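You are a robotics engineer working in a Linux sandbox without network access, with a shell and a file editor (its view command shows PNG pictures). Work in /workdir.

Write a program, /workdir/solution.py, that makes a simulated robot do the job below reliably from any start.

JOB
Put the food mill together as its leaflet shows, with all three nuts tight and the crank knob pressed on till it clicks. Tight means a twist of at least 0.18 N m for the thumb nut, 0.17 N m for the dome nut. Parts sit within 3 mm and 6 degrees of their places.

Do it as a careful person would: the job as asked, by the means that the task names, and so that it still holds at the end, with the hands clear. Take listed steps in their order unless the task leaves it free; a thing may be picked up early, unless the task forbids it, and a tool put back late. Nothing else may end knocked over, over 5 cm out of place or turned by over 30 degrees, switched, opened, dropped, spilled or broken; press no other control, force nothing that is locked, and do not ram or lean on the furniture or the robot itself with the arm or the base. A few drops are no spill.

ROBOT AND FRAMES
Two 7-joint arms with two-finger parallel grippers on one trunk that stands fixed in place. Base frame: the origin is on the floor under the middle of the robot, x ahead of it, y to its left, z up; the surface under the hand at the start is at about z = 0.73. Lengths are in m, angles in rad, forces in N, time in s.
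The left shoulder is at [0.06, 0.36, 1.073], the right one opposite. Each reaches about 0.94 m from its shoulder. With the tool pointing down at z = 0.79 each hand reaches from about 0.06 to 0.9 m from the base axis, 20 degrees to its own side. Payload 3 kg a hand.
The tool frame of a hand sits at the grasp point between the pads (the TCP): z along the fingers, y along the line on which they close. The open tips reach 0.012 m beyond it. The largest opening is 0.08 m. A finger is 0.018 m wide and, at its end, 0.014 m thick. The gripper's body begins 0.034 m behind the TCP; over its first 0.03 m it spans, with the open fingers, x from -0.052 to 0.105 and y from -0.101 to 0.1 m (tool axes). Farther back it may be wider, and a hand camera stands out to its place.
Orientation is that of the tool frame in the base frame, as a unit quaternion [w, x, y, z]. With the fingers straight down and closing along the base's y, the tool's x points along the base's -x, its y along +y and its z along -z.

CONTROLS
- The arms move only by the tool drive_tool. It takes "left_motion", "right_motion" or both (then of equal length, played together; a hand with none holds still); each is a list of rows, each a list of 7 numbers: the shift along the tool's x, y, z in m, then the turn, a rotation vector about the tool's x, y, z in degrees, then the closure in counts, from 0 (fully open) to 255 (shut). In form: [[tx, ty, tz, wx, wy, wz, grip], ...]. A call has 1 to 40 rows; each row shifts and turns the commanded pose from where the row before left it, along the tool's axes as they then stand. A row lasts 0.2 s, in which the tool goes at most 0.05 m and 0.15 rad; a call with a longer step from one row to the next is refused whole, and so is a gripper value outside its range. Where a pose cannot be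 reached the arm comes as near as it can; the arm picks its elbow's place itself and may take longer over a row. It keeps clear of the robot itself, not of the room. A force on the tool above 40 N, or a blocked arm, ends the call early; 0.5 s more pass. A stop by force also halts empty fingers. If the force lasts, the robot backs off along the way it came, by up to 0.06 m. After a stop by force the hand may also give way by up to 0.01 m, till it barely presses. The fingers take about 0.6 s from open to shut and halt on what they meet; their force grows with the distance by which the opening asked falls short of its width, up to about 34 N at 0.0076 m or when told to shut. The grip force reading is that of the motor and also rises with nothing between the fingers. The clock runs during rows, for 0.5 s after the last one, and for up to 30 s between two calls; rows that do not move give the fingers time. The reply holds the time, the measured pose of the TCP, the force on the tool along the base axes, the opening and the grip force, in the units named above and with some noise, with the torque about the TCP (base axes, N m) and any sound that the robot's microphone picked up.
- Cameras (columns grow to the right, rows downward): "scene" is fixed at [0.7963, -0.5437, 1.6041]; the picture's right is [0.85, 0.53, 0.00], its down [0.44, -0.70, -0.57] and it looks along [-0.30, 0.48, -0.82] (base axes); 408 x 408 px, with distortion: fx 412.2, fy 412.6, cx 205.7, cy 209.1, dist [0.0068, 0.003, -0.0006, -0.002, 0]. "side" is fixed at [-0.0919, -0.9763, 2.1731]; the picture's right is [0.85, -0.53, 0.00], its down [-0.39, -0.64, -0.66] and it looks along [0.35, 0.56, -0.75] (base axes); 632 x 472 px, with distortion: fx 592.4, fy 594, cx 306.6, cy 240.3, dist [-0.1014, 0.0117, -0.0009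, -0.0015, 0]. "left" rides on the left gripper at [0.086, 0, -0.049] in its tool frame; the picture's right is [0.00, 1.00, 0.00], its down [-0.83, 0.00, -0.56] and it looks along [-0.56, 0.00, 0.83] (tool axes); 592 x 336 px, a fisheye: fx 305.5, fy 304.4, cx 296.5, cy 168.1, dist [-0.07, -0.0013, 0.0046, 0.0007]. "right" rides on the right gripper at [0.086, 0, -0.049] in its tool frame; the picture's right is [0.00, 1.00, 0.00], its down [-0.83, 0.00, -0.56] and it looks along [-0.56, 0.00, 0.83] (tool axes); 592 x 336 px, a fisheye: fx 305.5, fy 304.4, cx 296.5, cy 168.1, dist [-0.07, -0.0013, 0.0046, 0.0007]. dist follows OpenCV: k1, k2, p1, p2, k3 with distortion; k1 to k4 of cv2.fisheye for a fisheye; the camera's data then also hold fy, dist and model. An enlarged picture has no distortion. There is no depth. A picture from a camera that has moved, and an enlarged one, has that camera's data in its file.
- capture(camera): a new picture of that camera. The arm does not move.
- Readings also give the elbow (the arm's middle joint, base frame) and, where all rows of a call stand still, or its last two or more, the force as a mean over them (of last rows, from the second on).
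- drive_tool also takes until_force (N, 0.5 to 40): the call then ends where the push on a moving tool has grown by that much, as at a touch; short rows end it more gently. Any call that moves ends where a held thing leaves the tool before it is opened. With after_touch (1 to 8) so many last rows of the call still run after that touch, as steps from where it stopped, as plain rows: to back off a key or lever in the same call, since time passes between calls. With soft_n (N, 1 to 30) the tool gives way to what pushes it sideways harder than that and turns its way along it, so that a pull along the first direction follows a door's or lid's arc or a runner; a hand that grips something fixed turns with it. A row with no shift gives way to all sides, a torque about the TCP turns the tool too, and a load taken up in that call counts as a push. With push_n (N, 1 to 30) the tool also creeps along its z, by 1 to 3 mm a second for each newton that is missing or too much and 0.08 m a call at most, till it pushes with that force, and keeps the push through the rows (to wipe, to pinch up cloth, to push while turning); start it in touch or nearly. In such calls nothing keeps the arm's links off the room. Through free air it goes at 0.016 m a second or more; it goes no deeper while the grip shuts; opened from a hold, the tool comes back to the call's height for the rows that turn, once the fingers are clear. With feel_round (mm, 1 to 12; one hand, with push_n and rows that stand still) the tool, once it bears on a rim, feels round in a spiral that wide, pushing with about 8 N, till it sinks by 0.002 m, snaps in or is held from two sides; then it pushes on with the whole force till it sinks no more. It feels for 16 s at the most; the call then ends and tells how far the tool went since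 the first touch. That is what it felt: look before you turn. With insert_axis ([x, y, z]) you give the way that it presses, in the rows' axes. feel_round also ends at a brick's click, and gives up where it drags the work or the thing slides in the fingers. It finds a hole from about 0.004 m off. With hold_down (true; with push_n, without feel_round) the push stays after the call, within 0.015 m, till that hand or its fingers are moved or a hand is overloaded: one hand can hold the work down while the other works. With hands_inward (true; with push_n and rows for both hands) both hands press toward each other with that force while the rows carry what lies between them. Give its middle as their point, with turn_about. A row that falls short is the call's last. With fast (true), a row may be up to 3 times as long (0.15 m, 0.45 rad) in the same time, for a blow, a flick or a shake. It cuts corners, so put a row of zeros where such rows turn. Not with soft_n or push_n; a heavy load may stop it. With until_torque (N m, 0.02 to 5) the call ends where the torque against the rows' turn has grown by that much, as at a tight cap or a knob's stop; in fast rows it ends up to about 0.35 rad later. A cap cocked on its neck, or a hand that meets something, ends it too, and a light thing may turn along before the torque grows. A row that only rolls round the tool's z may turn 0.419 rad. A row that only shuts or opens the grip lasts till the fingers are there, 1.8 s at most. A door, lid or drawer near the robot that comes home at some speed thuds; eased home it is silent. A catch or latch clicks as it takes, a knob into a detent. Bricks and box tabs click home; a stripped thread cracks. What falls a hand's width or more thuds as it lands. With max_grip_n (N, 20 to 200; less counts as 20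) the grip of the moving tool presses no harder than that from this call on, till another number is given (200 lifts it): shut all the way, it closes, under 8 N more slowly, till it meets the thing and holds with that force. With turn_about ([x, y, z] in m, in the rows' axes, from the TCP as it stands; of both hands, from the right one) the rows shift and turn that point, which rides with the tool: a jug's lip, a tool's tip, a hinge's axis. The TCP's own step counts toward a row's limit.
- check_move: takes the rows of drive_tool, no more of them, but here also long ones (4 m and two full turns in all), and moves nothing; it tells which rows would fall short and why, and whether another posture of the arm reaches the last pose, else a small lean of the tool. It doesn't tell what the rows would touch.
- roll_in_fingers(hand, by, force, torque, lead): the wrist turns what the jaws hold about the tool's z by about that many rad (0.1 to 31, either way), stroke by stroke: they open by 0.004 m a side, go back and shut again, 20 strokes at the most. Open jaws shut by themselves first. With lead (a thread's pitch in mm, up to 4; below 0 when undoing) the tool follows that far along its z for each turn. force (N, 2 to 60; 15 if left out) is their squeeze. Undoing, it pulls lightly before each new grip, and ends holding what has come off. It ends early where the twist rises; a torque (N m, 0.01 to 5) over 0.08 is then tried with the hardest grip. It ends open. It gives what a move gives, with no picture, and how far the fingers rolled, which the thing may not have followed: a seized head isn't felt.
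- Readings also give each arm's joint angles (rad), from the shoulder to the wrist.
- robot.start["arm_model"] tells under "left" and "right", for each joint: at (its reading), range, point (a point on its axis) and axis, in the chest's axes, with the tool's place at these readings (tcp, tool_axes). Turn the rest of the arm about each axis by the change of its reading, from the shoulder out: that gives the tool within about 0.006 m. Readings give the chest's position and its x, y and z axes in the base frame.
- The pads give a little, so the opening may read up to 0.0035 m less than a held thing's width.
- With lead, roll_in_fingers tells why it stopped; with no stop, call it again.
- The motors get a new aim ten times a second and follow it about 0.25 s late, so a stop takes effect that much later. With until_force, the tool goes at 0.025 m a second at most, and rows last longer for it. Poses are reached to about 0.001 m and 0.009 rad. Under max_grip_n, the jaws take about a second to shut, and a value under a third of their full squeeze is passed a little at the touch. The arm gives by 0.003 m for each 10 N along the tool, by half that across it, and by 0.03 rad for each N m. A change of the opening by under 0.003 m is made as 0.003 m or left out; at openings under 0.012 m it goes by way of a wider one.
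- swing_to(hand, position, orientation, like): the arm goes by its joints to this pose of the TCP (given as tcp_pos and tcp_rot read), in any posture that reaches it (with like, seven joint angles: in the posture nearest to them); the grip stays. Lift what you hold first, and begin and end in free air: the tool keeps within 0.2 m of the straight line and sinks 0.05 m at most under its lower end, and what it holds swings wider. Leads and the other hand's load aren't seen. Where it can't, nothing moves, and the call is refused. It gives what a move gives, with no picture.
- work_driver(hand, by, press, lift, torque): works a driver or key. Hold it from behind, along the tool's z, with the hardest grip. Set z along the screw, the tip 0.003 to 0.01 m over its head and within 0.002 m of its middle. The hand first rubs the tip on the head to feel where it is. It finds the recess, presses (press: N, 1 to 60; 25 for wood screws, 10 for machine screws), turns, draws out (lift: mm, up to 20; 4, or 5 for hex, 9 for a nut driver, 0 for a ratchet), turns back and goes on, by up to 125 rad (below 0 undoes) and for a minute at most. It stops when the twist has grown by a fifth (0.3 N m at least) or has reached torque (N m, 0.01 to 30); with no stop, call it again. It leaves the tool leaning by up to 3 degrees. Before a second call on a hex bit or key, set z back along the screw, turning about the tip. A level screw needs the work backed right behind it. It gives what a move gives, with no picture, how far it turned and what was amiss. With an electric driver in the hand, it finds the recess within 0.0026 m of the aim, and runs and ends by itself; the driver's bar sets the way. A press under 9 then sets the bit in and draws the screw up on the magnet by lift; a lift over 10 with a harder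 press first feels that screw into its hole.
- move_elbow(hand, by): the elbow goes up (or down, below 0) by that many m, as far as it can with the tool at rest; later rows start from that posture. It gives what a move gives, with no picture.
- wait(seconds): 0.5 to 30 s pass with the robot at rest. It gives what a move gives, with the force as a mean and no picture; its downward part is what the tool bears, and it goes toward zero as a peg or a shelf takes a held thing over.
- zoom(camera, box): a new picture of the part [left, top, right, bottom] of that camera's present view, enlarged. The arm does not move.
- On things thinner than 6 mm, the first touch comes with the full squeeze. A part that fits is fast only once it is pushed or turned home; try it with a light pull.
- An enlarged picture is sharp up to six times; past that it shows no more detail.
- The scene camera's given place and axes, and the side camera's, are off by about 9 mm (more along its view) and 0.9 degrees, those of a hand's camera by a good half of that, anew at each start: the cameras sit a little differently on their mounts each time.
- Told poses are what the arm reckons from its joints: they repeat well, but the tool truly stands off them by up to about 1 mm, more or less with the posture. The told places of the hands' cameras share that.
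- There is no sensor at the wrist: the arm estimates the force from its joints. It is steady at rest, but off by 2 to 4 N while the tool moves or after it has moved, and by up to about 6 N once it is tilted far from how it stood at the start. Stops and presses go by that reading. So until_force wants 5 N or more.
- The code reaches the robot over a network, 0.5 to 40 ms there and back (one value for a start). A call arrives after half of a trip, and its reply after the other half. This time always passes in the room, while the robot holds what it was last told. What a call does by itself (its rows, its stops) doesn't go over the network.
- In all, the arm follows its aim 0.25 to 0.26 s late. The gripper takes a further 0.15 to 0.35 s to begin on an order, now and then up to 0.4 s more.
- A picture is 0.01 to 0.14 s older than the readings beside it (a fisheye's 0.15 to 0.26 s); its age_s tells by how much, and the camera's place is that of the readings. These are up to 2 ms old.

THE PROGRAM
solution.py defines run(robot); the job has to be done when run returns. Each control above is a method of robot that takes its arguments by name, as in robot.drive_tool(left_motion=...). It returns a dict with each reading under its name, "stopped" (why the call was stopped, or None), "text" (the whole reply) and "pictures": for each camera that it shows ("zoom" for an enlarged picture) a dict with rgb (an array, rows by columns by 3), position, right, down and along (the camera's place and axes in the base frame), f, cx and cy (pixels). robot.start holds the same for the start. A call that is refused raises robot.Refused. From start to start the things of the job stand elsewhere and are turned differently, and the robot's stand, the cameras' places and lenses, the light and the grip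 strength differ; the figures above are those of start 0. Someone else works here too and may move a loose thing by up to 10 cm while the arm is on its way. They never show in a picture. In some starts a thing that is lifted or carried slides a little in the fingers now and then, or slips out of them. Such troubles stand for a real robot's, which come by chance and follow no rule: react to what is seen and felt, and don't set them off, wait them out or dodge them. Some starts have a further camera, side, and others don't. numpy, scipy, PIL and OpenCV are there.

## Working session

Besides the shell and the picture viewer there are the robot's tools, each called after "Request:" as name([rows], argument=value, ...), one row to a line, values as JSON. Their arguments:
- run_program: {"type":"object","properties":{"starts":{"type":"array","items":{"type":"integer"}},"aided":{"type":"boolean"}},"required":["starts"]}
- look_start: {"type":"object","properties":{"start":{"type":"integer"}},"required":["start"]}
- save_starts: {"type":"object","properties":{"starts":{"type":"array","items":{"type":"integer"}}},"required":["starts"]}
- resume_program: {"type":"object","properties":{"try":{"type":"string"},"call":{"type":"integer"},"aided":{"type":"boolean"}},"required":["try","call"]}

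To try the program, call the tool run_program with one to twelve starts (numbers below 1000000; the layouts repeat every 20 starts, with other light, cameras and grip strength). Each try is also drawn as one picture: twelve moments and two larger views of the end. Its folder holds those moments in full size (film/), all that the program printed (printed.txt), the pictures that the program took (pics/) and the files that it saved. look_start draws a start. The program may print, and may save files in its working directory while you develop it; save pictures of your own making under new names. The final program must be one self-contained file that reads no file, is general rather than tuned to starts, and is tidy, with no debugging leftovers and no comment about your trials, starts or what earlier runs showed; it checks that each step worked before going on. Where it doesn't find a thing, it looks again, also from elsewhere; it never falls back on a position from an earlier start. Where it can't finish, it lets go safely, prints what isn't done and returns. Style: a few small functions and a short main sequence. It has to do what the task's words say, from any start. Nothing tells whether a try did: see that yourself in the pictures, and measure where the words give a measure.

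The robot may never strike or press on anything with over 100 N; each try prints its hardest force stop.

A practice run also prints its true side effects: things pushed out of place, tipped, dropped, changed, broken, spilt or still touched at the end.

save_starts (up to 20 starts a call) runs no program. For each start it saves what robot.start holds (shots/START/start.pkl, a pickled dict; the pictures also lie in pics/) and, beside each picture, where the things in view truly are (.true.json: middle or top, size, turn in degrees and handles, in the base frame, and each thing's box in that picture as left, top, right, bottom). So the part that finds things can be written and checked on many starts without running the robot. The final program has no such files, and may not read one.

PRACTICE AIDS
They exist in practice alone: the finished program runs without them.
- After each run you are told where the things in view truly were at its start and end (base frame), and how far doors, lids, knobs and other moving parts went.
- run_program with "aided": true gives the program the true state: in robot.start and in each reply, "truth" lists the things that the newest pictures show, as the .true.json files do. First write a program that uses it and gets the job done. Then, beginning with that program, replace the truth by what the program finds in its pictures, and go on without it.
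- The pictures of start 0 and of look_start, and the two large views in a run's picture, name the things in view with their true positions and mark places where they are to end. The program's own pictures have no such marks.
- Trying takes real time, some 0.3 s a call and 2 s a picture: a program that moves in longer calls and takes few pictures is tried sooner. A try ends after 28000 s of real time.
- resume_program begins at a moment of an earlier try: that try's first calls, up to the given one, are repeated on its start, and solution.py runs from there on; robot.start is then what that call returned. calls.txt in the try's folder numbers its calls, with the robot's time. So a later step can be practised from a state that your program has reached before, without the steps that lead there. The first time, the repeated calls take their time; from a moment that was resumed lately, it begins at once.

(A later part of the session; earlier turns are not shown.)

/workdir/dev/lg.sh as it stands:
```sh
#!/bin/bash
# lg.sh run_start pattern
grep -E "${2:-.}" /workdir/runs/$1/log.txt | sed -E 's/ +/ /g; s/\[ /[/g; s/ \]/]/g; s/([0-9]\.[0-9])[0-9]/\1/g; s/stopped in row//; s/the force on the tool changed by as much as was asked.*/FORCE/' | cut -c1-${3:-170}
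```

```bash
cd /workdir; cat src/f_bench.py; cat dev/hooks.py
```

```text
# ---------------------------------------------------------------- what the robot knows

class Bench:
    """The two hands, the latest survey, and the mill with the parts that are on it."""

    def __init__(self, robot):
        self.hands = self.right, self.left = Hand(robot, 'right'), Hand(robot, 'left')
        self.mill, self.fitted, self.misses = None, {hopper: np.eye(4)}, []
        self.turns = itertools.cycle((0, 10, 20))  # so that a second look is not the same as the first

    def use(self, hand):
        """Gets the other hand out of the way, and unwinds this one's shoulder, which creeps on with each trip."""
        (self.left if hand is self.right else self.right).park()
        if abs(hand.joints[0]) > 1.4 and not hand.load:
            hand.park()
        return hand

    def survey(self):
        """Looks at the whole bench from all round, for the boards and for all that stands up."""
        self.views, self.emptied, self.sighted = [], [], {}
        for hand in sorted(self.hands, key=lambda hand: hand.side):
            middle = np.array([550, 65 + 165 * self.use(hand).sign, TABLE])
            if not hand.load:
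                hand.open(80)
            for yaw in (215, 145, 75, 5, -65):
                hand.move(*hand.route(viewpoint(middle, -hand.sign * yaw, 10, 520)))
                self.views.append(hand.look(middle, 1000))
                self.views[-1].blank_out(self.screens())
        self.bare_top, self.bare_boards, self.boards = surfaces(self.views)
        cloud = point_cloud(self.views)
        by_board = cKDTree(self.boards[:, :2]).query(cloud[:, :2])[0] < 6
        self.things = cloud[cloud[:, 2] > np.where(by_board, BOARD, TABLE) + 7.5]
        dump('ring', self.views)
        if paddle_rotor not in self.fitted:  # its thin, mirroring shaft does not show in the cloud
            self.things = np.concatenate([self.things, moved(self.sightings(paddle_rotor)[0], ROTOR.points)])

    def sightings(self, part):
        if part not in self.sighted:
            self.sighted[part] = sightings(part, self.views, self.things, self.emptied)
        return self.sighted[part]

    def forget(self, part, pose):
        """Notes that the part no longer lies there."""
        self.things = self.without(part, pose)
        self.emptied.append(pose)

    def without(self, part, pose):
        return self.things[cKDTree(moved(pose, part.shape.points)).query(self.things)[0] > 12]

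    def obstacles(self, place, part=None, pose=None):
        """Points on all things near the place, except on the part at that pose."""
        points = self.without(part, pose) if part else self.things
        if self.mill is not None:
            local = moved(inv(self.mill), points)
            points = np.concatenate([points[norm(local[:, :2], axis=1) > 118], self.mill_points(part)])
        points = np.concatenate([columns(points[norm(points[:, :2] - place[:2], axis=1) < 330]), self.boards])
        return points[norm(points[:, :2] - place[:2], axis=1) < 330]

    def mill_points(self, but=None):
        return np.concatenate([moved(self.mill @ pose, part.shape.points)
                               for part, pose in self.fitted.items() if part is not but])

    def screens(self, *but):
        return [moved(self.mill @ pose, part.shape.faces) for part, pose in self.fitted.items()
                if part not in but and self.mill is not None]

    def refine_mill(self, views):
        shape = BARRED_HOPPER if cross_bar in self.fitted else HOPPER
        return refine(shape, self.mill, views, 3, 0.5, LEVEL, self.screens(hopper, cross_bar))

    def seat(self, part):
        """Where the part belongs, as its host now stands."""
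        return self.mill @ self.fitted[part.host] @ inv(part.host.seat) @ part.seat


# ---------------------------------------------------------------- looking closely

def in_the_way(obstacles, eye, place, radius):
    """How many points of other things stand between the eye and a thing of that radius at the place."""
    along = (obstacles - place) @ unit(eye - place)
    aside = norm(np.cross(obstacles - place, unit(eye - place)), axis=1)
    return ((along > radius) & (aside < 25 * (1 - along / norm(eye - place)) + 5)).sum()


def two_views(bench, hand, pose, radius, *details):
    """Pictures of the place from two sides, each followed by those of the details (place and radius)."""
    place, obstacles = pose[:3, 3], bench.obstacles(pose[:3, 3])
    options = []
    for yaw, further in grid(hand.bearing(pose) + next(bench.turns) + np.arange(-150, 181, 30), (0, 90)):
        tool = viewpoint(place, yaw, 5, (330 if radius > 45 else 210) + further)
        blocked = min(15, in_the_way(obstacles, (tool @ CAMERA)[:3, 3], place, radius))
        options.append((hand.awkward(tool) + hand.crowding(shift(z=-20) @ tool, 80, obstacles) + further / 15 + blocked, tool))
    views, sides = [], []
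    for cost, tool in sorted(options, key=lambda option: option[0]):
        if cost < 45 and all(65 < angle(tool[:3, 1], side) for side in sides) and bench.use(hand).reaches(tool):
            hand.travel(tool)
            views += [hand.look(*detail) for detail in [(place, radius), *details]]
            sides.append(tool[:3, 1])
            if len(sides) == 2:
                return views
    raise Trouble('the camera cannot get a good view')


def fit_near(part, guess, views, screens):
    """The best pose of the part near the guess, in any way that it may lie, and the share of its edges that are there."""
    poses, offsets = [guess, *rests_like(part, guess)], cube(15, 3)
    colour = tinted(part, guess, views * 2, offsets)
    rough = search(part.shape, poses[::3], views, offsets[colour > colour.max() - 0.2], 2, screens)
    tries = len(poses) if part.shape.radius < 50 else 12
    fits = [best_fit(part.shape, [placed(pose, start[:3, 3]) for pose in poses], views, cube(4.5, 1.5), tries, screens=screens)
            for start in distinct(rough, [], 5)[:3]]
    return max(fits, key=lambda fit: fit[1])


def inspect(bench, part, guess):
    """Measures how a loose part lies near the guess. Gives its pose, the share of its edges seen, and the pictures."""
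    hand = bench.right if bench.right.stretch(placed(DOWN, guess[:3, 3])) < 700 else bench.left
    views = two_views(bench, hand, guess, part.shape.radius + 20)
    pose, share = fit_near(part, guess, views, bench.screens(part) if apart(guess, bench.mill) < 220 else ())
    if part.round:
        x, y, z = pose[:3, 2]
        pose = placed(turn(z=np.degrees(np.arctan2(y, x))) @ turn(y=angle(UP, (x, y, z))), pose[:3, 3])
    note('inspect', part.name, pose, share, views, part.shape, 'tilt', angle(UP, pose[:3, 2]), guess)
    return pose, share, views


def locate(bench, part, last_seen):
    """Finds a loose part: where it was last seen, else where the survey shows it, else by a new survey."""
    def guesses():
        if last_seen is not None:
            yield last_seen
        else:
            yield from bench.sightings(part)[:2]
        bench.survey()
        yield from bench.sightings(part)[:5]

    for guess in guesses():
        with suppress(Trouble):
            pose, share, views = inspect(bench, part, guess)
            if share > 0.6 and tinted(part, pose, views * 2) > 0.5 and lowest(part.shape, pose) > TABLE - 8:
                return pose, views
    raise Trouble(f'the {part.name} is nowhere to be seen')


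def look_at_mill(bench, part):
    """Measures the hopper anew. Gives the pictures, which also show the part's seat closely."""
    for attempt in range(3):
        if attempt:
            bench.mill = None
            bench.survey()
        if bench.mill is None:
            bench.mill = bench.sightings(hopper)[0]
        detail = bench.seat(part)[:3, 3], np.clip(part.shape.radius + 12, 45, 75)
        views = two_views(bench, bench.right, bench.mill @ shift(-10, 0, 120), 140, detail)
        level = placed(tipping(bench.mill[:3, 2], UP) @ bench.mill, (*bench.mill[:2, 3], TABLE))
        steps = np.arange(-18, 19, 2)
        bench.mill = search(HOPPER, [level @ turn(z=yaw) for yaw in range(-12, 13, 2)], views[::2],
                            grid(steps, steps, (0,)), 1.5)[0][1]
        bench.mill, share = bench.refine_mill(views[::2])
        note('mill', bench.mill, share, views[::2], HOPPER)
        if share > 0.45:
            return views
    raise Trouble('the hopper is nowhere to be seen')


def look_at_seat(bench, part):
    """Measures the hopper, and the part's host if that is free to turn."""
    views = look_at_mill(bench, part)
    if not part.host.round and part.host is not hopper:
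        remeasure(bench, part.host, views)


def remeasure(bench, part, views):
    """Notes how a part that has been fitted now stands, and gives that pose."""
    if (pose := measure(bench, part, views)) is None:
        raise Trouble(f'the {part.name} is not on its seat')
    bench.fitted[part] = inv(bench.mill) @ pose
    return pose


def measure(bench, part, views):
    """The pose of a part on the mill, or None if it isn't there."""
    seat = bench.seat(part)
    yaws = [0] if part.round else np.arange(-180, 180, 4 * part.fold) / part.fold
    poses = [seat @ inv(part.seat) @ turn(z=yaw) @ part.seat for yaw in yaws]
    offsets = grid(np.arange(-3, 4, 1.5), np.arange(-3, 4, 1.5), np.arange(-4.5, part.proud + 7, 1.5))
    pose, share = best_fit(part.shape, poses, views, offsets, 3, screens=bench.screens(part))
    if part.round:
        pose = placed(tipping(seat[:3, 2], pose[:3, 2]) @ seat, pose[:3, 3])
    if part is sieve_disc:  # the mirroring wall blurs its height, but lying level it can only be on the ledge
        pose = placed(seat if angle(UP, pose[:3, 2]) < 5 else pose, (*pose[:2, 3], seat[2, 3]))
    note('measure', part.name, pose, share, views, part.shape, off_seat(bench, part, pose), inv(seat) @ pose)
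    return pose if share > 0.45 and angle(seat[:3, 2], pose[:3, 2]) < 12 else None


def off_seat(bench, part, pose):
    """How far the part at that pose is from its seat where it meets its host, in the seat's axes."""
    joint = np.array([-part.seat[0, 3] * (part is crank_arm), 0, 0])
    return moved(inv(bench.seat(part)) @ pose, joint) - joint


def in_hand(bench, hand):
    """Measures anew how the load lies in the fingers."""
    part, held = hand.load.part, hand.load.held
    view = hand.look(moved(hand.pose, (10, 0, 18)), min(part.shape.radius + 12, 70))
    hand.drive(hand.still(1))
    if abs(hand.opening - hand.load.width) > 4.5:
        raise Trouble(f'the {part.name} has slipped out of the fingers')
    poses = [hand.pose @ shift(z=7.5) @ turn(y=pitch) @ shift(z=-7.5) @ held for pitch in range(-24, 25, 6)]
    offsets = grid(np.arange(-8, 8.1), [-1, 0, 1], np.arange(-4, 12.1)) @ hand.pose[:3, :3].T
    pose, share = best_fit(part.shape, poses, [view], offsets, 3, screens=bench.screens())
    if part.round:
        pose = placed(tipping((hand.pose @ held)[:3, 2], pose[:3, 2]) @ hand.pose @ held, pose[:3, 3])
    note('in hand', part.name, pose, share, [view], part.shape, inv(hand.pose) @ pose @ inv(held), hand.opening)
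    if share < 0.45:
        raise Trouble(f'the {part.name} cannot be made out in the fingers')
    hand.load.held = inv(hand.pose) @ pose


import pickle, time
np.set_printoptions(precision=2, suppress=True, linewidth=200)
LOG, COUNT, T0, NOW = open('log.txt', 'w'), [0], time.time(), [0]
def fmt(a):
    if isinstance(a, np.ndarray) and a.shape == (4, 4): return f'{a[:3, 3]}/{rotvec(a).round(1)}'
    if isinstance(a, (float, np.floating)): return f'{a:.2f}'
    if isinstance(a, tuple): return '(' + ' '.join(map(fmt, a)) + ')'
    return str(a)
def note(*args):
    args = list(args); tag = ''
    for i, a in enumerate(args):
        if isinstance(a, list) and a and isinstance(a[0], View):
            pose, shape = args[i - 2], args[i + 1]; COUNT[0] += 1; tag = f' #{COUNT[0]}'; ims = []
            for v in a:
                im = v.rgb.copy()
                for u in v.pixels(v.edges(shape, pose)[0]): cv2.circle(im, tuple((u * 16).astype(int)), 18, (0, 255, 0), -1, cv2.LINE_AA, 4)
                ims.append(im)
            cv2.imwrite(f'n{COUNT[0]:03d}.jpg', np.hstack(ims)[..., ::-1])
            pickle.dump(dict(args=[x for x in args if isinstance(x, (str, np.ndarray, float))], views=[vd(v) for v in a]), open(f'n{COUNT[0]:03d}.pkl', 'wb'))
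            del args[i:i + 2]; break
    LOG.write(f'[{NOW[0]:.0f}] ' + ' '.join(map(fmt, args)) + tag + '\n'); LOG.flush()
def vd(v): return dict(pic=dict(rgb=v.rgb, f=v.focal, cx=v.middle[0], cy=v.middle[1]), camera=v.camera, screens=[s.astype('f4') for s in v.screens])
def say(hand, what):
    r = hand.reply; note(what, 't', r['time_s'], hand.pose[:3, 3], 'F', r[hand.side + '_force'], 'T', r[hand.side + '_ft_torque'], 'op', hand.opening, r['stopped'], '|', r['text'].split('time_s')[0][:600].replace('\n', ' '), {k: v for k, v in r.items() if not (k.startswith(('left', 'right', 'chest')) or k in ('text', 'pictures', 'truth', 'stopped', 'time_s'))})
def truths(reply):
    T = {}
    for t in reply['truth']:
        if 'centre' in t: T[t['name'] + '2' * (t['name'] in T)] = t
    return T
def dump(name, views):
    COUNT[0] += 1; pickle.dump(dict(views=[vd(v) for v in views]), open(f'{name}{COUNT[0]:03d}.pkl', 'wb')); note('dump', name, COUNT[0])
_read = Hand.read
def _logged_read(self, reply):
    NOW[0] = reply['time_s']; self.reply = reply
    if reply.get('heard'): note('HEARD', reply['heard'])
    return _read(self, reply)
Hand.read = _logged_read
PARTS = [hopper] + [p for p, _ in STEPS]
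_plan = plan
def plan(bench, part, pose):
    COUNT[0] += 1; t = time.process_time()
    pickle.dump(dict(things=bench.things.astype('f4'), boards=bench.boards.astype('f4'), top=bench.bare_top.astype('f4'), bare=bench.bare_boards.astype('f4'), mill=bench.mill, fitted={PARTS.index(p): v for p, v in bench.fitted.items()}, part=PARTS.index(part), pose=pose), open(f'plan{COUNT[0]:03d}.pkl', 'wb'))
    try: return _plan(bench, part, pose)
    finally: note('planned', COUNT[0], time.process_time() - t)
```

```bash
cd /workdir; cat src/g_handling.py
```

```text
# ---------------------------------------------------------------- choosing a grip

SPARE = 9  # how much wider than a part the fingers open
PITCHES = -26, 50  # how far the hand can lean with its fingertips on the bench


@dataclass
class Grip:
    """A way to take a part: the tool's pose, and the part's pose in the tool frame."""
    part: Part
    hand: Hand
    tool: np.ndarray
    held: np.ndarray
    width: float
    skew: float
    cant: float
    cost: float


def lowest_tip(tool, opening):
    return moved(tool, grid((-8, 8), (-opening / 2 - 14, opening / 2 + 14), (11.5,)))[:, 2].min()


def grips(bench, hand, part, pose, holds, skews, obstacles):
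    """The grips on the part that lie within the hand's reach."""
    floor = lowest(part.shape, pose) + 1
    ledges = bench.boards[(norm(bench.boards - pose[:3, 3], axis=1) < part.shape.radius + 45) & (bench.boards[:, 2] > floor + 2)]
    for (hold, width), skew, cant in itertools.product(holds, skews, (0,) if part.round else (0, -8, 8, -16, 16)):
        tool = pose @ hold @ turn(y=skew) @ turn(x=cant) @ DOWN @ shift(z=-7.5)
        least = max(0, floor - lowest_tip(tool, width))
        if tool[2, 2] < -0.62 and abs(tool[2, 1]) < 0.3 and hand.stretch(tool) < 712:
            for rise in np.arange(least, 6.5, 3)[:2]:
                raised = shift(z=rise) @ tool
                blocked = -gaps(raised, width + SPARE, ledges, 50).min(initial=0)
                cost = (2 * rise + 25 * blocked + abs(cant) + 30 * abs(tool[2, 1]) + angle(-UP, tool[:3, 2]) / 6
                        + hand.awkward(raised) + hand.crowding(raised, width + SPARE, obstacles))
                yield Grip(part, hand, raised, inv(raised) @ pose, width, skew, cant, cost)


def ways_to_fit(bench, hand, part, pose, obstacles):
    """Grips with which the part can go straight onto the mill: cost, grip, and the tool's pose there."""
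    seat, mill = bench.seat(part), bench.mill_points(part)
    found = grips(bench, hand, part, pose, part.holds, range(-part.skew, part.skew + 1, 5), obstacles)
    for grip, yaw in itertools.product(found, np.arange(0, 360, 360 / part.fold)):
        goal = seat @ turn(z=yaw) @ inv(grip.held)
        if hand.stretch(goal) < 712:
            clear = shift(z=24 * (part is sieve_disc)) @ goal
            crowding = hand.crowding(clear, grip.width + SPARE, mill) / 2
            yield grip.cost + abs(grip.skew) / 2 + hand.awkward(goal) + crowding, grip, goal


def ways_to_lay(bench, hand, part, pose, obstacles):
    """Grips with which the part can be laid down anew, as upright as the hand can turn it."""
    skews = range(-156, 157, 6) if part.round else range(-100, 101, 10)
    for grip in grips(bench, hand, part, pose, [*part.holds, *part.spare_holds], skews, obstacles):
        pitch = np.clip(grip.skew, *PITCHES)
        tilt = angle(UP, (tool_pose((0, 0, 0), 0, pitch) @ turn(x=-grip.cant) @ grip.held)[:3, 2])
        askew = np.interp(tilt, (part.topples / 4, part.topples * 0.7, part.topples, 96, 120), (0, 25, 100, 110, 190))
        yield grip.cost + 40 + abs(pitch) / 6 + askew, grip, None


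def free_spots(bench, part, pose):
    """Places with room for the part that are handy for the right hand, each with a cost."""
    radius, spots = part.shape.radius + 18, []
    ribs = bench.boards[bench.boards[:, 2] > BOARD + 4]
    things = cKDTree(np.concatenate([bench.without(part, pose), bench.mill_points(), ribs])[:, :2])
    for surface, dislike in ((bench.bare_boards, 0), (bench.bare_top, 15)):
        some = surface[(surface[:, :2] % 20 < 4).all(1) & (surface[:, 1] > -250)]
        bare = cKDTree(surface).query_ball_point(some, radius, return_length=True) * 16 / (np.pi * radius ** 2)
        costs = 300 * (0.96 - bare).clip(0) + things.query_ball_point(some[:, :2], radius, return_length=True) / 3
        costs += [3 * bench.right.awkward(placed(DOWN, spot)) for spot in some] + norm(some[:, :2] - (500, 0), axis=1) / 20
        spots += zip(costs + dislike, some)
    return distinct([(-cost, shift(*spot)) for cost, spot in spots], [])


def lay_poses(bench, grip):
    """The tool's poses that lay the part on a free spot where it can be taken up again, the best first."""
    hand, part, pitch, options = grip.hand, grip.part, np.clip(grip.skew, *PITCHES), []
    for rank, spot in enumerate(free_spots(bench, part, grip.tool @ grip.held)[:15]):
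        obstacles = bench.obstacles(spot[:3, 3], part, grip.tool @ grip.held)
        for yaw in range(0, 360, 30):
            tool = tool_pose(spot[:3, 3], yaw, pitch) @ turn(x=-grip.cant)
            points = moved(tool @ grip.held, part.shape.points)
            tool = shift(*spot[:3, 3] - (*points[:, :2].mean(0), min(points[:, 2].min(), lowest_tip(tool, grip.width)))) @ tool
            again = [tool_pose(tool[:3, 3], yaw, np.clip(pitch - grip.skew, *PITCHES))] if part.round else [
                tool @ grip.held @ hold @ DOWN @ shift(z=-7.5) for hold, _ in part.holds]
            costs = [hand.awkward(stop) + hand.crowding(shift(z=4) @ stop, grip.width + SPARE, obstacles)
                     for stop in (tool, *again)]
            options.append((2 * rank + costs[0] + np.mean(costs[1:]), tool))
    return [tool for _, tool in sorted(options, key=lambda option: option[0])[:20]]


def alike(grip, other):
    return grip.hand is other.hand and apart(grip.tool, other.tool) < 12 and norm(rotvec(inv(other.tool) @ grip.tool)) < 18


def plan(bench, part, pose):
    """The best grip and the tool's pose on the mill that it leads to, or None if the part must be laid down anew."""
    obstacles, options = bench.obstacles(pose[:3, 3], part, pose), []
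    for hand in bench.hands:
        ways = list(ways_to_lay(bench, hand, part, pose, obstacles))
        if hand is bench.right or part.skew:
            ways += ways_to_fit(bench, hand, part, pose, obstacles)
        options += [(cost + 5 * (hand is bench.left) + 25 * sum(alike(grip, miss) for miss in bench.misses), grip, goal)
                    for cost, grip, goal in ways]
    failed = []
    for cost, grip, goal in sorted(options, key=lambda option: option[0]):
        if len(failed) > 12 or cost > 300:
            break
        if any(alike(grip, other) for other in failed):
            continue
        if bench.use(grip.hand).reaches(grip.tool @ shift(z=-45), grip.tool):
            if any(grip.hand.reaches(grip.tool, end) for end in (lay_poses(bench, grip) if goal is None else [goal])):
                note('plan lay' if goal is None else 'plan fit', grip.hand.side, cost, grip.cost, grip.skew, grip.width, grip.hand.yaw_and_lean(grip.tool), len(failed))
                return grip, goal
        failed.append(grip)
    raise Trouble(f'there is no way to take the {part.name}')


# ---------------------------------------------------------------- handling

def way_out(bench, part, pose):
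    """The shift that draws a part on the bench out from under the hopper."""
    away = (pose - bench.mill)[:3, 3] * (1, 1, 0)
    if norm(away) < 60 or pose[2, 3] > TABLE + 100:
        return np.zeros(3)
    above, points = cKDTree(bench.mill_points(part)[:, :2]), moved(pose, part.shape.points)
    return next(step for step in np.outer(np.arange(0, 400, 5), unit(away)) if above.query((points + step)[:, :2])[0].min() > 6)


def pick(bench, grip, views):
    """Takes the part and lifts it."""
    part, hand, pose = grip.part, grip.hand, grip.tool @ grip.held
    bench.misses.append(grip)
    hand.open(grip.width + SPARE)
    hand.travel(grip.tool @ shift(z=-45))
    view = hand.look(pose[:3, 3], min(part.shape.radius + 8, 70))
    now, _ = refine(part.shape, pose, [*views, view], 2, 0.4)
    seen, share = refine(part.shape, now, [view], 1.5, 0.5)
    note('pregrasp', part.name, now, share, [view], part.shape, now[:3, 3] - pose[:3, 3], seen[:3, 3] - now[:3, 3])
    if share < 0.45:
        raise Trouble(f'the {part.name} has been moved')
    tool = shift(*now[:3, 3] - pose[:3, 3]) @ grip.tool
    hand.move(tool @ shift(z=-22), stride=12, until_force=8)
    hand.feel(tool)
    note('at grasp', inv(tool) @ hand.pose)
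    if apart(hand.pose, tool) > 4:
        raise Trouble(f'the fingers met something on the way to the {part.name}')
    hand.load = replace(grip, tool=hand.pose, held=inv(hand.pose) @ placed(pose, now[:3, 3]))
    hand.open(0)
    bench.forget(part, pose)
    out = shift(*way_out(bench, part, pose)) @ hand.pose
    hand.move(shift(z=8) @ hand.pose, shift(z=8) @ out, shift(z=30) @ out, stride=8)
    in_hand(bench, hand)
    bench.misses.clear()


def release(hand):
    """Opens the fingers and draws them back."""
    hand.open(hand.opening + SPARE + 2)
    hand.load = None
    hand.move(hand.pose @ shift(z=-25), stride=10)
    hand.move(shift(z=40) @ hand.pose)


def lay_down(hand, tools):
    """Sets the load down at the first of the tool's poses that the arm gets to, and lets go. Gives the load's pose."""
    for tool in tools:
        if hand.reaches(tool) and hand.arrives(shift(z=25) @ tool):
            hand.feel(shift(z=-4) @ tool)
            pose = hand.pose @ hand.load.held
            note('laid', pose, hand.pose[:3, 3] - tool[:3, 3], hand.yaw_and_lean(tool))
            release(hand)
            return pose
        if hand.stopped:
            break
    raise Trouble(f'the {hand.load.part.name} cannot be laid down')


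def recover(bench):
    """After trouble: puts back what is still held, and takes the hands home."""
    for hand in bench.hands[::-1]:
        with suppress(Trouble):
            if hand.load and hand.opening > 2:
                lay_down(hand, [hand.load.tool])
        if hand.load:
            hand.load = None
            hand.open(hand.opening + SPARE)
        if hand.pose[2, 3] < TRAVEL:
            hand.move(hand.pose @ shift(z=-35), stride=8)
            hand.move(shift(z=max(0, TRAVEL - hand.pose[2, 3])) @ hand.pose)
    for hand in bench.hands:
        with suppress(Trouble):
            hand.park()


def hover(bench, hand, way):
    """Carries the load to just over its seat, turned by way, and makes sure that the mill is still there."""
    part = hand.load.part
    for _ in range(3):
        seat = bench.seat(part) @ way
        hand.travel(seat @ shift(z=part.entry + (80 if part is paddle_rotor else 20)) @ inv(hand.load.held))
        in_hand(bench, hand)
        view = hand.look(moved(bench.mill, (0, 0, 60)), 1000)
        mill, share = bench.refine_mill([view])
        note('hover', mill, share, [view], HOPPER, inv(bench.mill) @ mill)
        if share > 0.35 and apart(mill, bench.mill) < 3:
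            return seat
        look_at_seat(bench, part)
    raise Trouble('the hopper does not stay in its place')


def lower_disc(bench, hand, seat):
    """Lowers the disc into the bowl as far as the rim lets the hand go."""
    goal, rim = seat @ inv(hand.load.held), bench.mill_points()
    goal = next(shift(z=rise) @ goal for rise in range(90) if gaps(shift(z=rise) @ goal, 30, rim).min(initial=9) > 2.5)
    hand.move(shift(z=12) @ goal, stride=10)
    hand.feel(goal)
    note('disc let go', inv(seat) @ hand.pose @ hand.load.held)


def sinks_in(hand, seat):
    """Touches the load down at spots that spiral out from its seat, till it goes in."""
    part, to_tool = hand.load.part, inv(hand.load.held)
    height = part.entry
    for count in range(25):
        aim = seat @ shift(*moved(turn(z=137.5 * count), (0.5 * np.sqrt(count), 0, 0)))
        hand.move(aim @ shift(z=height + 3) @ to_tool, stride=10, until_force=8)
        hand.feel(aim @ shift(z=-3) @ to_tool)
        height = (inv(seat) @ hand.pose @ hand.load.held)[2, 3]
        note('down', count, inv(seat) @ hand.pose @ hand.load.held)
        if height < part.proud + count / 20:
            return True
        hand.move(shift(z=3) @ hand.pose)
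    return False


def set_on(bench, hand, way):
    """Carries the load to the mill and sets it on its seat, turned by way."""
    part = hand.load.part
    for _ in range(3):
        seat = hover(bench, hand, way)
        if part is sieve_disc:
            return lower_disc(bench, hand, seat)
        if sinks_in(hand, seat):
            return
        hand.move(seat @ shift(z=part.entry + 20) @ inv(hand.load.held), stride=8)
        look_at_seat(bench, part)
    raise Trouble(f'the {part.name} does not go onto its seat')
```

```bash
cd /workdir; dev/lg.sh 044_start76 "rolled|TROUBLE" 260 | tail -45; echo; dev/lg.sh 044_start77 "travel|TROUBLE|stop |parked" 600 | tail -12
```

```text
[556] rolled 4.9 0.2 [-0.5 -0.4 -0.3] None
[580] rolled 4.9 0.2 [-0.5 -0.4 -0.8] None
[604] rolled 4.9 0.2 [-0.6 -0.0 -0.3] None
[627] rolled 4.9 0.2 [-0.7 -0.2 -0.9] None
[650] rolled 4.9 0.2 [-0.1 0.0 -0.2] None
[674] rolled 4.9 0.2 [-0.3 -0.1 -0.7] None
[697] rolled 4.9 0.2 [-1.3 1.0 0.6] None
[717] rolled 2.7 0.2 [0.3 0.9 0.2] the twist at the wrist rose to the torque asked for
[728] rolled 0.8 0.5 [-1.1 -0.6 0.1] None
[737] rolled 0.8 0.5 [-1.0 -0.8 0.4] None
[876] rolled 4.9 0.2 [-0.1 -0.7 -0.0] None
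[900] rolled 4.9 0.2 [-0.4 -0. -0.8] None
[923] rolled 4.9 0.2 [-1.1 -1.2 -0.0] None
[947] rolled 4.9 0.2 [-1.0 -2. -1.6] None
[970] rolled 4.9 0.2 [-1.8 -1.3 -0.4] None
[994] rolled 4.9 0.2 [-1.7 -3.2 -1.1] None
[1018] rolled 4.9 0.2 [-5.1 -4.4 -0.8] None
[1039] rolled 2.3 0.2 [-6.3 -6.7 0.3] the twist at the wrist rose to the torque asked for
[1050] rolled 0.8 0.5 [1.9 0.2 0.4] None
[1066] rolled 0.5 0.5 [-0.1 1.4 0.7] it turns too hard, or the strokes slip, at about 0.1 N m
[1068] TROUBLE the nut is no longer between the fingers
[1092] rolled 0.0 0.2 [0.2 0.4 -0.0] the jaws are shut, and hold nothing
[1093] TROUBLE the nut is no longer between the fingers
[1118] rolled 0.0 0.2 [0.1 -0.4 0.1] the jaws are shut, and hold nothing
[1119] TROUBLE the nut is no longer between the fingers
[1144] rolled 0.0 0.2 [-0.1 0.1 -0.5] the jaws are shut, and hold nothing
[1145] TROUBLE the nut is no longer between the fingers
[1170] rolled 0.0 0.2 [-0.1 0.3 0.0] the jaws are shut, and hold nothing
[1171] TROUBLE the nut is no longer between the fingers
[1195] rolled 0.0 0.2 [-0.6 -0.2 -0.2] the jaws are shut, and hold nothing
[1197] TROUBLE the nut is no longer between the fingers
[1221] rolled 0.0 0.2 [-0.1 0.1 -0.5] the jaws are shut, and hold nothing
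[1222] TROUBLE the nut is no longer between the fingers

[1528] travel left [331.7 189.7 1016.]/[46.9 146.7 -30.1] [326.5 -108.7 942.9]/[64.7 111.2 -33.7] time_s: 1528.3 left_tcp_pos: [0.317, 0.197, 1.06] left_tcp_rot: [0.2, 0.23, 0.96, -0.18] left_force: [-0.2, -0.4, -0.9] left_ft_torque: [-0.0, 0.1, -0.1] left_opening: 0.0 left_grip_force: 32.5 left_joint angles: [-0.68, -1.78, 1.08, 3.03, 1.66, 1.75, -1.08] left_elbow: [-0.17, 0.169, 1.06] left hand out of reach, approached as far as the arm can: row 1 (row 1: joint 2, 4 at its
[1528] TROUBLE the left hand did not get where it was sent
[1538] parked right [-0.21, -0.66, -0.47, 2.54, -0.23, 1.12, -0.51]
[1546] parked left [0.13, -0.75, -0.7, 2.53, -0.55, 1.29, -0.39]
[1564] travel left [328.7 209.8 1019.3]/[45.1 148.9 -29.3] [326.5 -108.7 942.9]/[64.7 111.2 -33.7] time_s: 1564.2 left_tcp_pos: [0.387, 0.298, 1.093] left_tcp_rot: [0.18, 0.2, 0.94, -0.12] left_force: [0.0, -1.3, -0.1] left_ft_torque: [0.0, 0.1, -0.1] left_opening: 0.0 left_grip_force: 32.6 left_joint angles: [-0.78, -1.78, 0.95, 3.02, 1.57, 1.82, -1.04] left_elbow: [-0.129, 0.069, 1.099] left hand out of reach, approached as far as the arm can: row 1 (row 1: joint 2, 4 at its
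[1564] TROUBLE the left hand did not get where it was sent
[1574] parked right [-0.23, -0.68, -0.45, 2.58, -0.25, 1.19, -0.55]
[1581] parked left [0.13, -0.75, -0.7, 2.53, -0.55, 1.32, -0.37]
[1600] travel left [329.5 211.4 1019.5]/[45.3 148.8 -29.5] [326.5 -108.7 942.9]/[64.7 111.2 -33.7] time_s: 1600.2 left_tcp_pos: [0.395, 0.214, 1.095] left_tcp_rot: [0.18, 0.21, 0.93, -0.13] left_force: [1.3, -0.9, 0.0] left_ft_torque: [0.1, 0.1, -0.1] left_opening: 0.0 left_grip_force: 32.3 left_joint angles: [-0.7, -1.73, 0.92, 3.0, 1.54, 1.89, -1.18] left_elbow: [-0.101, 0.041, 1.021] left hand out of reach, approached as far as the arm can: row 1 (row 1: joint 2, 4 at its
[1600] TROUBLE the left hand did not get where it was sent
[1610] parked right [-0.23, -0.63, -0.44, 2.52, -0.25, 1.16, -0.53]
[1617] parked left [0.15, -0.74, -0.72, 2.5, -0.55, 1.34, -0.34]
```

```bash
cd /workdir; dev/lg.sh 044_start76 "." 230 | sed -n '/^\[7[3-9]/,/^\[1095/p' | grep -v "stopped right" | tail -42; cat runs/044_start76/printed.txt; ls runs/044_start76 | head -30; grep -n roll runs/044_start76/calls.txt | sed -n '11,22p' | cut -c1-200
```

```text
[809] in hand thumb nut [653.0 -378.5 896.6]/[0.7 -0. -0.9] 0.7 [-0.1 0.0 0.1]/[-0.9 -0. -0.] 25.2 #47
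[809] hover [653.4 -279.6 729.5]/[-0. 0. -1.2] 0.8 [-1.0 0.3 -0.6]/[-0. 0. 0.2] #48
[814] down 0 [0.2 -0.4 9.5]/[0.2 0.2 -0.1]
[818] down 1 [-0.5 0.8 8.9]/[0.1 -0. 0.]
[822] down 2 [0.2 -0.6 9.4]/[-0.4 0.1 0.]
[826] down 3 [0.7 0.8 9.3]/[0.1 -0.2 0.]
[830] down 4 [-1.3 -0.5 9.5]/[0.2 0.1 -0.1]
[834] down 5 [0.9 -0.5 9.3]/[-0.3 0.2 -0.1]
[838] down 6 [-0.4 1.0 8.5]/[0.2 0.1 -0.1]
[843] down 7 [-0.3 -1.3 9.3]/[-0. -0.2 -0.1]
[847] down 8 [1.1 0.8 9.1]/[0.1 0.2 -0.1]
[851] down 9 [-1.8 1.2 5.2]/[0.1 -0.1 0.4]
[876] rolled 4.9 0.2 [-0.1 -0.7 -0.0] None
[900] rolled 4.9 0.2 [-0.4 -0. -0.8] None
[923] rolled 4.9 0.2 [-1.1 -1.2 -0.0] None
[947] rolled 4.9 0.2 [-1.0 -2. -1.6] None
[970] rolled 4.9 0.2 [-1.8 -1.3 -0.4] None
[994] rolled 4.9 0.2 [-1.7 -3.2 -1.1] None
[1018] rolled 4.9 0.2 [-5.1 -4.4 -0.8] None
[1039] rolled 2.3 0.2 [-6.3 -6.7 0.3] the twist at the wrist rose to the torque asked for
[1050] rolled 0.8 0.5 [1.9 0.2 0.4] None
[1066] rolled 0.5 0.5 [-0.1 1.4 0.7] it turns too hard, or the strokes slip, at about 0.1 N m
[1068] TROUBLE the nut is no longer between the fingers
[1077] parked right [-0.21, -0.6, -0.46, 2.54, -0.2, 1.12, -0.53]
[1092] rolled 0.0 0.2 [0.2 0.4 -0.0] the jaws are shut, and hold nothing
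[1093] TROUBLE the nut is no longer between the fingers
[1102] parked right [-0.26, -0.66, -0.44, 2.54, -0.23, 1.14, -0.51]
[1118] rolled 0.0 0.2 [0.1 -0.4 0.1] the jaws are shut, and hold nothing
[1119] TROUBLE the nut is no longer between the fingers
[1128] parked right [-0.21, -0.66, -0.46, 2.52, -0.2, 1.14, -0.59]
[1144] rolled 0.0 0.2 [-0.1 0.1 -0.5] the jaws are shut, and hold nothing
[1145] TROUBLE the nut is no longer between the fingers
[1153] parked right [-0.29, -0.68, -0.48, 2.54, -0.2, 1.17, -0.59]
[1170] rolled 0.0 0.2 [-0.1 0.3 0.0] the jaws are shut, and hold nothing
[1171] TROUBLE the nut is no longer between the fingers
[1179] parked right [-0.21, -0.68, -0.44, 2.54, -0.22, 1.14, -0.51]
[1195] rolled 0.0 0.2 [-0.6 -0.2 -0.2] the jaws are shut, and hold nothing
[1197] TROUBLE the nut is no longer between the fingers
[1205] parked right [-0.28, -0.6, -0.48, 2.54, -0.24, 1.14, -0.54]
[1221] rolled 0.0 0.2 [-0.1 0.1 -0.5] the jaws are shut, and hold nothing
[1222] TROUBLE the nut is no longer between the fingers
[1231] parked right [-0.3, -0.66, -0.4, 2.56, -0.26, 1.12, -0.5]
Trouble: the nut is no longer between the fingers.
Trouble: the nut is no longer between the fingers.
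Trouble: the nut is no longer between the fingers.
Trouble: the nut is no longer between the fingers.
Trouble: the nut is no longer between the fingers.
Trouble: the nut is no longer between the fingers.
Trouble: the nut is no longer between the fingers.
Giving up: the thumb nut could not be fitted. Not fitted: thumb nut, crank arm, dome nut, crank knob
calls.txt
film
film.png
log.txt
n002.jpg
n002.pkl
n003.jpg
n003.pkl
n005.jpg
n005.pkl
n006.jpg
n006.pkl
n007.jpg
n007.pkl
n008.jpg
n008.pkl
n009.jpg
n009.pkl
n010.jpg
n010.pkl
n011.jpg
n011.pkl
n013.jpg
n013.pkl
n014.jpg
n014.pkl
n015.jpg
n015.pkl
n016.jpg
n016.pkl
308:308 875.6 s roll_in_fingers
310:310 899.6 s roll_in_fingers
312:312 923.1 s roll_in_fingers
314:314 947.0 s roll_in_fingers
316:316 970.3 s roll_in_fingers
318:318 994.3 s roll_in_fingers
320:320 1017.9 s roll_in_fingers
322:322 1038.7 s roll_in_fingers
324:324 1049.9 s roll_in_fingers
326:326 1066.2 s roll_in_fingers
336:336 1091.9 s roll_in_fingers
346:346 1117.8 s roll_in_fingers
```

```bash
cd /workdir; for s in 77 78 79 80 81 82 83 84 93; do echo "== $s"; dev/lg.sh 044_start$s "rolled" 200 | awk '{printf "%s%s%s%s%s | ", $3,$5,","$6,","$7, ($8=="None"?"":" "$8$9)} END {print ""}' | cut -c1-620; done
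```

```text
== 77
4.9[-0.9,-0.7,-1.7] | 4.9[-0.9,-0.3,-0.9] | 4.9[-0.4,-1.1,-0.2] | 4.9[-0.1,-1.3,-1.8] | 4.9[-2.5,-1.3,-1.4] | 4.9[-0.4,-1.4,-1.0] | 4.9[-1.6,-1.5,-0.9] | 3.2[-1.4,-1.9,0.0] thetwist | 0.8[-0.3,-0.0,-0.1] | 0.8[-0.6,-0.4,0.2] | 4.9[0.3,0.0,-1.] | 4.9[0.3,0.0,-0.3] | 4.9[-0.4,-0.0,-1.5] | 4.9[-0.6,0.0,-0.9] | 4.9[0.0,0.3,-0.2] | 4.9[-0.3,0.1,-1.2] | 4.9[-0.6,0.1,-0.5] | 3.0[-0.6,0.3,-0.9] thetwist | 0.8[-0.4,0.8,0.5] | 0.8[0.0,-0.8,0.2] | 
== 78
4.9[-0.6,-0.7,0.1] | 4.9[-0.8,-0.6,-0.7] | 4.9[-0.2,-0.3,0.2] | 4.9[-0.7,-0.2,0.2] | 4.9[-0.8,-0.1,-0.3] | 4.9[-0.5,0.5,-1.0] | 4.9[-0.5,0.8,0.0] | 2.9[0.2,0.9,-0.6] thetwist | 0.8[-0.1,0.2,-0.6] | 0.8[-0.3,0.9,-0.2] | 4.9[-1.1,-0.5,-0.8] | 4.9[-0.4,-0.4,0.0] | 4.9[-0.5,-0.5,-0.8] | 4.9[-0.4,-0.7,-0.0] | 4.9[-0.,-0.7,-0.8] | 4.9[-0.4,-1.4,-0.4] | 4.9[-0.3,-2.2,-1.2] | 2.7[-1.1,-1.8,0.2] thetwist | 0.8[-0.1,-0.2,0.2] | 0.8[-0.1,-0.7,0.2] | 0.9[0.7,0.4,-0.5] | 0.9[-0.1,-0.6,0.4] | 0.9[-1.1,-0.5,0.6] | 0.9[-0.7,0.5,-0.2] | 0.9[-1.2,-1.2,0.8] | 0.9[-1.9,-0.8,0.2] | 0.9[0.6,-0.6,0.2] | 0.9[-1.6,0.1,0.2] | 0.9[-0.5,-0.
== 79

== 80
4.9[-0.8,-0.0,-1.1] | 4.9[-0.5,0.2,-0.2] | 4.9[-0.4,0.1,-1.0] | 4.9[-1.1,0.3,-0.7] | 4.9[-0.2,1.0,0.0] | 4.9[-0.4,1.2,-0.9] | 4.9[-0.6,1.6,-0.4] | 2.7[-0.5,1.9,-0.6] thetwist | 0.8[-1.0,0.4,-0.4] | 0.8[-1.1,-1.1,-0.3] | 4.9[-0.2,0.5,-0.3] | 4.9[-0.7,-0.6,-0.7] | 4.9[-1.1,-0.2,1.0] | 4.9[-1.2,-1.7,-0.6] | 4.9[-1.3,-1.8,-1.7] | 4.9[-3.7,-3.0,-1.6] | 4.9[-2.6,-4.7,-0.3] | 2.4[-2.5,-4.6,-1.1] thetwist | 0.8[0.3,-0.3,-0.3] | 0.8[1.8,1.9,0.9] | 0.9[0.1,0.7,-0.0] | 0.9[-0.1,-0.4,-0.3] | 0.9[-0.4,-0.5,-0.1] | 0.9[0.2,1.1,-0.3] | 0.9[-0.4,0.0,-0.3] | 0.9[-0.9,-0.2,-0.0] | 0.9[-0.5,-0.2,-0.7] | 0.9[0.1,0.2,0.3] | 0.9[-0.0,
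== 81
4.9[-0.3,-0.7,-1.5] | 4.9[-0.0,-0.1,-1.1] | 4.9[-0.4,-0.2,-0.0] | 4.9[-0.4,0.4,-1.6] | 4.9[-1.0,-0.0,-1.7] | 4.9[-0.6,0.7,-0.3] | 4.9[-0.8,0.4,-1.3] | 2.7[0.0,0.6,-0.9] thetwist | 0.8[0.5,0.4,0.1] | 0.8[0.3,1.5,0.2] | 4.9[-0.4,-0.1,-1.2] | 4.9[-0.5,-0.2,-0.2] | 4.9[-0.1,-0.1,-1.6] | 4.9[0.3,0.1,-0.9] | 4.9[-0.1,-0.3,-0.3] | 4.9[-0.4,-0.3,-1.3] | 4.9[-0.1,-0.5,-0.5] | 2.8[-0.2,-0.5,-0.6] thetwist | 0.8[-0.6,-0.6,-0.5] | 0.8[0.3,0.2,-0.6] | 0.9[0.2,-0.0,0.8] | 0.9[-0.3,-0.4,0.4] | 0.9[-2.8,0.2,-0.1] | 0.9[-1.0,-1.3,-0.3] | 0.9[-0.9,-1.8,-0.5] | 0.9[-1.4,-1.5,0.4] | 0.9[-0.9,-1.3,0.3] | 0.9[-1.5,-1.8,0.2] | 0.9[-1.0
== 82
4.9[0.6,0.1,-0.0] | 4.9[0.1,0.1,-1.1] | 4.9[0.1,-0.1,-0.5] | 4.9[0.2,0.1,-1.6] | 4.9[0.4,0.3,-0.1] | 4.9[0.1,0.4,-1.6] | 4.9[0.1,0.4,-1.4] | 2.8[-0.6,0.3,-0.6] thetwist | 0.8[-0.8,0.4,-0.6] | 0.8[-0.5,0.0,-0.3] | 4.9[-0.4,-0.0,-1.2] | 4.9[-0.8,-0.7,-0.6] | 4.9[-0.8,-1.1,-0.4] | 4.9[-1.5,-1.4,-1.6] | 4.9[-2.3,-2.7,-0.9] | 4.9[-3.6,-4.1,-0.7] | 4.9[-4.5,-5.4,-0.3] | 2.8[-2.8,-6.5,-0.7] thetwist | 0.8[1.6,0.1,0.9] | 0.8[0.8,0.4,0.1] | 0.9[0.0,-0.6,-0.4] | 0.9[-0.2,-0.6,-0.1] | 0.9[-0.6,0.6,-0.1] | 0.9[1.0,-0.5,0.] | 0.9[-0.1,0.7,-0.5] | 0.9[-1.0,-0.3,0.] | 0.9[-0.2,0.0,-0.7] | 0.9[-0.2,-0.4,0.6] | 0.9[-0.1,0.3,-0.9]
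== 83
4.9[-1.3,-0.1,-0.8] | 4.9[-0.4,0.3,-0.3] | 4.9[-0.2,0.4,-1.1] | 4.9[-0.8,0.3,-0.4] | 4.9[0.0,0.7,-0.5] | 4.9[-1.1,0.7,-1.1] | 4.9[-0.0,1.3,-0.7] | 2.9[-0.5,0.9,0.1] thetwist | 0.8[-0.9,-0.2,0.2] | 0.8[-0.3,-0.5,0.1] | 4.9[0.2,-0.5,-0.9] | 4.9[0.0,-0.4,-0.6] | 4.9[0.3,-0.5,-1.1] | 4.9[0.8,-0.6,-0.4] | 4.9[-0.8,-1.3,-1.4] | 4.9[-2.5,-2.2,-1.1] | 4.9[-4.3,-3.4,-1.1] | 3.0[-2.0,-3.5,-0.3] thetwist | 0.8[1.4,-0.6,-0.6] | 0.8[-0.3,0.7,-0.1] | 0.9[-0.1,-0.4,0.9] | 0.9[-0.2,-0.2,-0.0] | 0.9[-0.5,0.0,0.1] | 0.9[-0.4,-0.3,0.4] | 0.9[-1.0,-0.0,0.1] | 0.9[-0.7,-0.1,-0.1] | 0.9[0.0,0.0,-0.0] | 0.9[-0.2,-0.0,-0.2] | 0.9[-0.7,-
== 84
4.9[-0.3,0.1,-0.6] | 4.9[-0.4,-0.0,-1.3] | 4.9[-1.0,0.4,-1.1] | 4.9[-0.1,0.6,-0.8] | 4.9[-0.3,0.8,0.1] | 4.9[-0.0,1.0,0.1] | 4.9[-0.4,1.5,-0.8] | 2.3[-0.9,1.8,1.6] thetwist | 0.8[-1.1,-0.1,0.7] | 0.8[-1.0,-0.1,-0.0] | 4.9[0.1,-0.0,-0.7] | 4.9[-0.1,-0.5,0.3] | 4.9[-0.1,-0.5,-0.8] | 4.9[-0.8,-0.5,0.0] | 4.9[-0.6,-1.0,-0.8] | 4.9[-1.9,-1.4,-0.9] | 4.9[-1.1,-1.8,0.1] | 2.8[-1.2,-2.2,-0.4] thetwist | 0.8[-0.7,-0.3,-0.4] | 0.8[-1.4,-0.2,0.7] | 0.9[0.9,0.0,0.3] | 0.9[-0.5,0.1,-0.2] | 0.9[-0.2,-0.6,-0.6] | 0.9[-0.0,0.8,0.5] | 0.9[-0.7,-0.5,-1.1] | 0.9[0.1,-0.9,-0.3] | 0.9[-0.5,0.3,0.] | 0.9[-0.4,-0.9,-0.3] | 0.9[-0.2,0.2
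== 93
4.9[-0.2,-0.0,-1.0] | 4.9[-0.5,0.2,-0.8] | 4.9[-0.5,0.0,-0.3] | 4.9[-0.3,0.0,-1.2] | 4.9[-0.5,0.0,-0.6] | 4.9[-0.5,0.0,-1.1] | 4.9[-0.9,-0.2,-1.2] | 3.0[-0.5,-0.4,-0.2] thetwist | 0.8[-0.9,-0.1,-0.0] | 0.8[-0.4,-0.5,-0.5] | 4.9[0.1,0.1,-0.6] | 4.9[0.0,0.0,-1.6] | 4.9[0.0,-0.0,-1.3] | 4.9[-0.0,0.0,-0.4] | 4.9[-0.4,-0.1,-1.5] | 4.9[-0.1,-0.1,-0.9] | 4.9[-0.2,-0.0,-0.3] | 3.2[-1.1,0.4,-0.6] thetwist | 0.8[-0.2,-0.0,-0.2] | 0.8[-0.3,-0.3,0.1] | 0.9[0.0,-0.1,0.7] | 0.9[0.1,-0.1,-0.0] | 0.9[-0.0,-0.2,-0.5] | 0.9[0.2,-0.9,0.1] | 0.9[-0.2,-0.4,-0.0] | 0.9[-0.0,0.3,-0.2] | 0.9[0.0,0.1,-0.0] | 0.9[0.2,0.4,-0.1] | 0.9[-0.2,
```

```bash
cd /workdir; cat dev/x0.py; sed -n '300,310p' runs/044_start76/calls.txt; ls runs/044_start76/plan*; cat dev/ed.py; cat build.sh; cat src/b_parts.py | tail -62
```

```text
def setup(robot):
    b = Bench(robot); R, L = b.right, b.left
    for h in b.hands: h.grip = 255 if h.opening < 2 else int(255 * (1 - h.opening / 80))
    return b, R, L
def state(robot, R, L, what):
    r = robot.capture(camera='scene'); T = truths(r); y = lambda n: T[n]['yaw'] if n in T else np.nan
    c = lambda n: (np.round(np.array(T[n]['centre']) * 1000).astype(int).tolist(), T[n]['tilt']) if n in T else None
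    print(what, 'crank-rotor', (y('crank arm') - y('paddle rotor') + 45) % 90 - 45, 'nut-rotor', (y('dome nut') - y('paddle rotor')) % 360, 'crank', y('crank arm'), c('crank arm'), 'nut', c('dome nut'), 'Tz', R.reply['right_ft_torque'][2], 'FL', R.reply['left_force'], 'yaw %.1f' % R.yaw_and_lean(R.pose)[0], (R.stopped or '')[:40])
def restore(b, path):
    D = pickle.load(open(path, 'rb'))
    b.things, b.boards, b.bare_top, b.bare_boards = (D[k].astype(float) for k in ('things', 'boards', 'top', 'bare'))
    b.mill, b.fitted = D['mill'], {PARTS[k]: v for k, v in D['fitted'].items()}; b.emptied, b.sighted, b.views = [], {}, []
def nr(robot):
    T = truths(robot.capture(camera='scene')); y = lambda n: T[n]['yaw'] if n in T else np.nan
    return (y('dome nut') - y('paddle rotor')) % 360, (y('crank arm') - y('paddle rotor') + 45) % 90 - 45, y('crank arm')
300 844.0 s drive_tool
301 845.4 s drive_tool
302 846.9 s drive_tool
303 848.2 s drive_tool
304 849.5 s drive_tool
305 851.4 s drive_tool
306 852.3 s drive_tool
307 856.1 s drive_tool
308 875.6 s roll_in_fingers
309 879.5 s drive_tool
310 899.6 s roll_in_fingers
runs/044_start76/plan004.pkl
runs/044_start76/plan012.pkl
runs/044_start76/plan020.pkl
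runs/044_start76/plan028.pkl
runs/044_start76/plan036.pkl
runs/044_start76/plan044.pkl
def sub(f, a, b, n=1):
    f='/workdir/src/'+f if not f.startswith('/') else f
    s=open(f).read(); assert s.count(a)>=1, (f,a); s=s.replace(a,b) if n==0 else s.replace(a,b,n); open(f,'w').write(s)
def between(f, a, b, new):
    f='/workdir/src/'+f
    s=open(f).read(); i=s.index(a); j=s.index(b,i) if b else len(s); open(f,'w').write(s[:i]+new+s[j:])
#!/bin/bash
cd /workdir && cat src/*.py dev/hooks.py > solution.py && python -m pyflakes solution.py 2>/dev/null; python -c "
import ast;ast.parse(open('/workdir/solution.py').read())"
                    *[block(x - dx, x + dx, y - dy, y + dy, 0, 8) for x, y, dx, dy in RIBS], spacing=3)
TABLE, BOARD = 730.0, 740.0


@dataclass(eq=False)
class Part:
    """A part and how it is handled."""
    name: str
    shape: Shape
    tint: str
    sketches: list  # the orientations in which it is first looked for
    rests: list  # the orientations that it may lie in
    seat: np.ndarray  # its pose in the hopper's frame
    host: 'Part' = None  # the part that it sits on
    holds: list = ()  # where the pads may take it to fit it, and how wide it is there
    entry: float = 0  # how far over its seat it first meets the mill
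    proud: float = 1.5  # how far over its seat it may stop when it is set on
    spare_holds: list = ()  # where else they may take it to lay it down anew
    fold: int = 12  # in how many ways it fits its seat
    skew: int = 0  # how far the hand may lean against it while fitting it
    topples: int = 40  # the tilt beyond which it does not fall back on its foot
    floors: tuple = (TABLE, BOARD + 8)  # the range of heights that its lowest edge may have

    @property
    def round(self):
        return self.fold > 2

    @property
    def small(self):
        return self.shape.radius < 30


def holds(width, x, z, step=15):
    return [(shift(x, 0, z) @ turn(z=way), width) for way in range(0, 360, step)]


def side_holds(width, x, z):
    return [(shift(x, 0, z) @ turn(x=side) @ hold, width) for side in (-90, 90) for hold, _ in holds(width, 0, 4, 180)]


ROUGH, TUMBLED = leaning(0, 50, 90, 180, step=60), leaning(*range(0, 181, 18))
hopper = Part('hopper', HOPPER, 'grey', spun(360), spun(4), np.eye(4), fold=1, floors=(TABLE + 46,))
sieve_disc = Part('sieve disc', DISC, 'grey', leaning(0, 15, step=30), leaning(0, 8, 16, 24, step=12), shift(z=51),
                  hopper, holds(18, 0, 14), 78, skew=20)
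paddle_rotor = Part('paddle rotor', ROTOR, 'grey', spun(20, 180) + spun(20, 360, [(0, 118)]),
                    spun(8, 180, grid((0, -20, 20), (0, -15, 15))) + spun(8, 360, grid((0, -10, 10), (108, 120))),
                    shift(z=102) @ turn(z=90), sieve_disc, holds(12, 0, 22), 15, fold=2, skew=20, topples=55)
cross_bar = Part('cross bar', BAR, 'red', spun(4, 180), spun(3, 180, grid((0,), (0, -5, 5))), shift(z=129) @ turn(z=90),
                 hopper, holds(28, -30, -0.8, 180) + holds(28, 30, -0.8, 180), 34, fold=2, skew=10)
bearing_bush = Part('bearing bush', BUSH, 'white', ROUGH, TUMBLED, shift(z=130), hopper, holds(25, 0, 4.6), 34)
thumb_nuts = [Part('thumb nut', THUMB_NUT, 'black', ROUGH, TUMBLED, shift(0, y, 136.5), hopper, holds(25.5, 0, 1.5),
                   10, 6.4) for y in (100, -100)]
crank_arm = Part('crank arm', CRANK, 'grey', spun(10, 360) + spun(10, 180, [(90, 0)]),
                 spun(8, 360, [*grid((0, -20, 20, -90, 90), (0, -14, 14)), (0, -28), (0, 28)]),
                 shift(33, 0, 148), paddle_rotor, holds(21, -27, -3.5, 180), 19, fold=1,
                 spare_holds=[*holds(19, -5, -3.5, 180), *holds(18, 15, -3.5, 180), *holds(8, 34.8, 11, 30),
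                              *side_holds(10, -15, -5), *side_holds(10, 10, -5)])
dome_nut = Part('dome nut', DOME_NUT, 'gold', ROUGH, TUMBLED, shift(z=156.5), paddle_rotor, holds(24.5, 0, -2.3), 9, 6.6)
crank_knob = Part('crank knob', KNOB, 'black', ROUGH, leaning(0, 65, 84, 105, 180, step=15), shift(67.8, 0, 169),
                  crank_arm, holds(28, 0, 11.5), 20, 3, topples=22)
```

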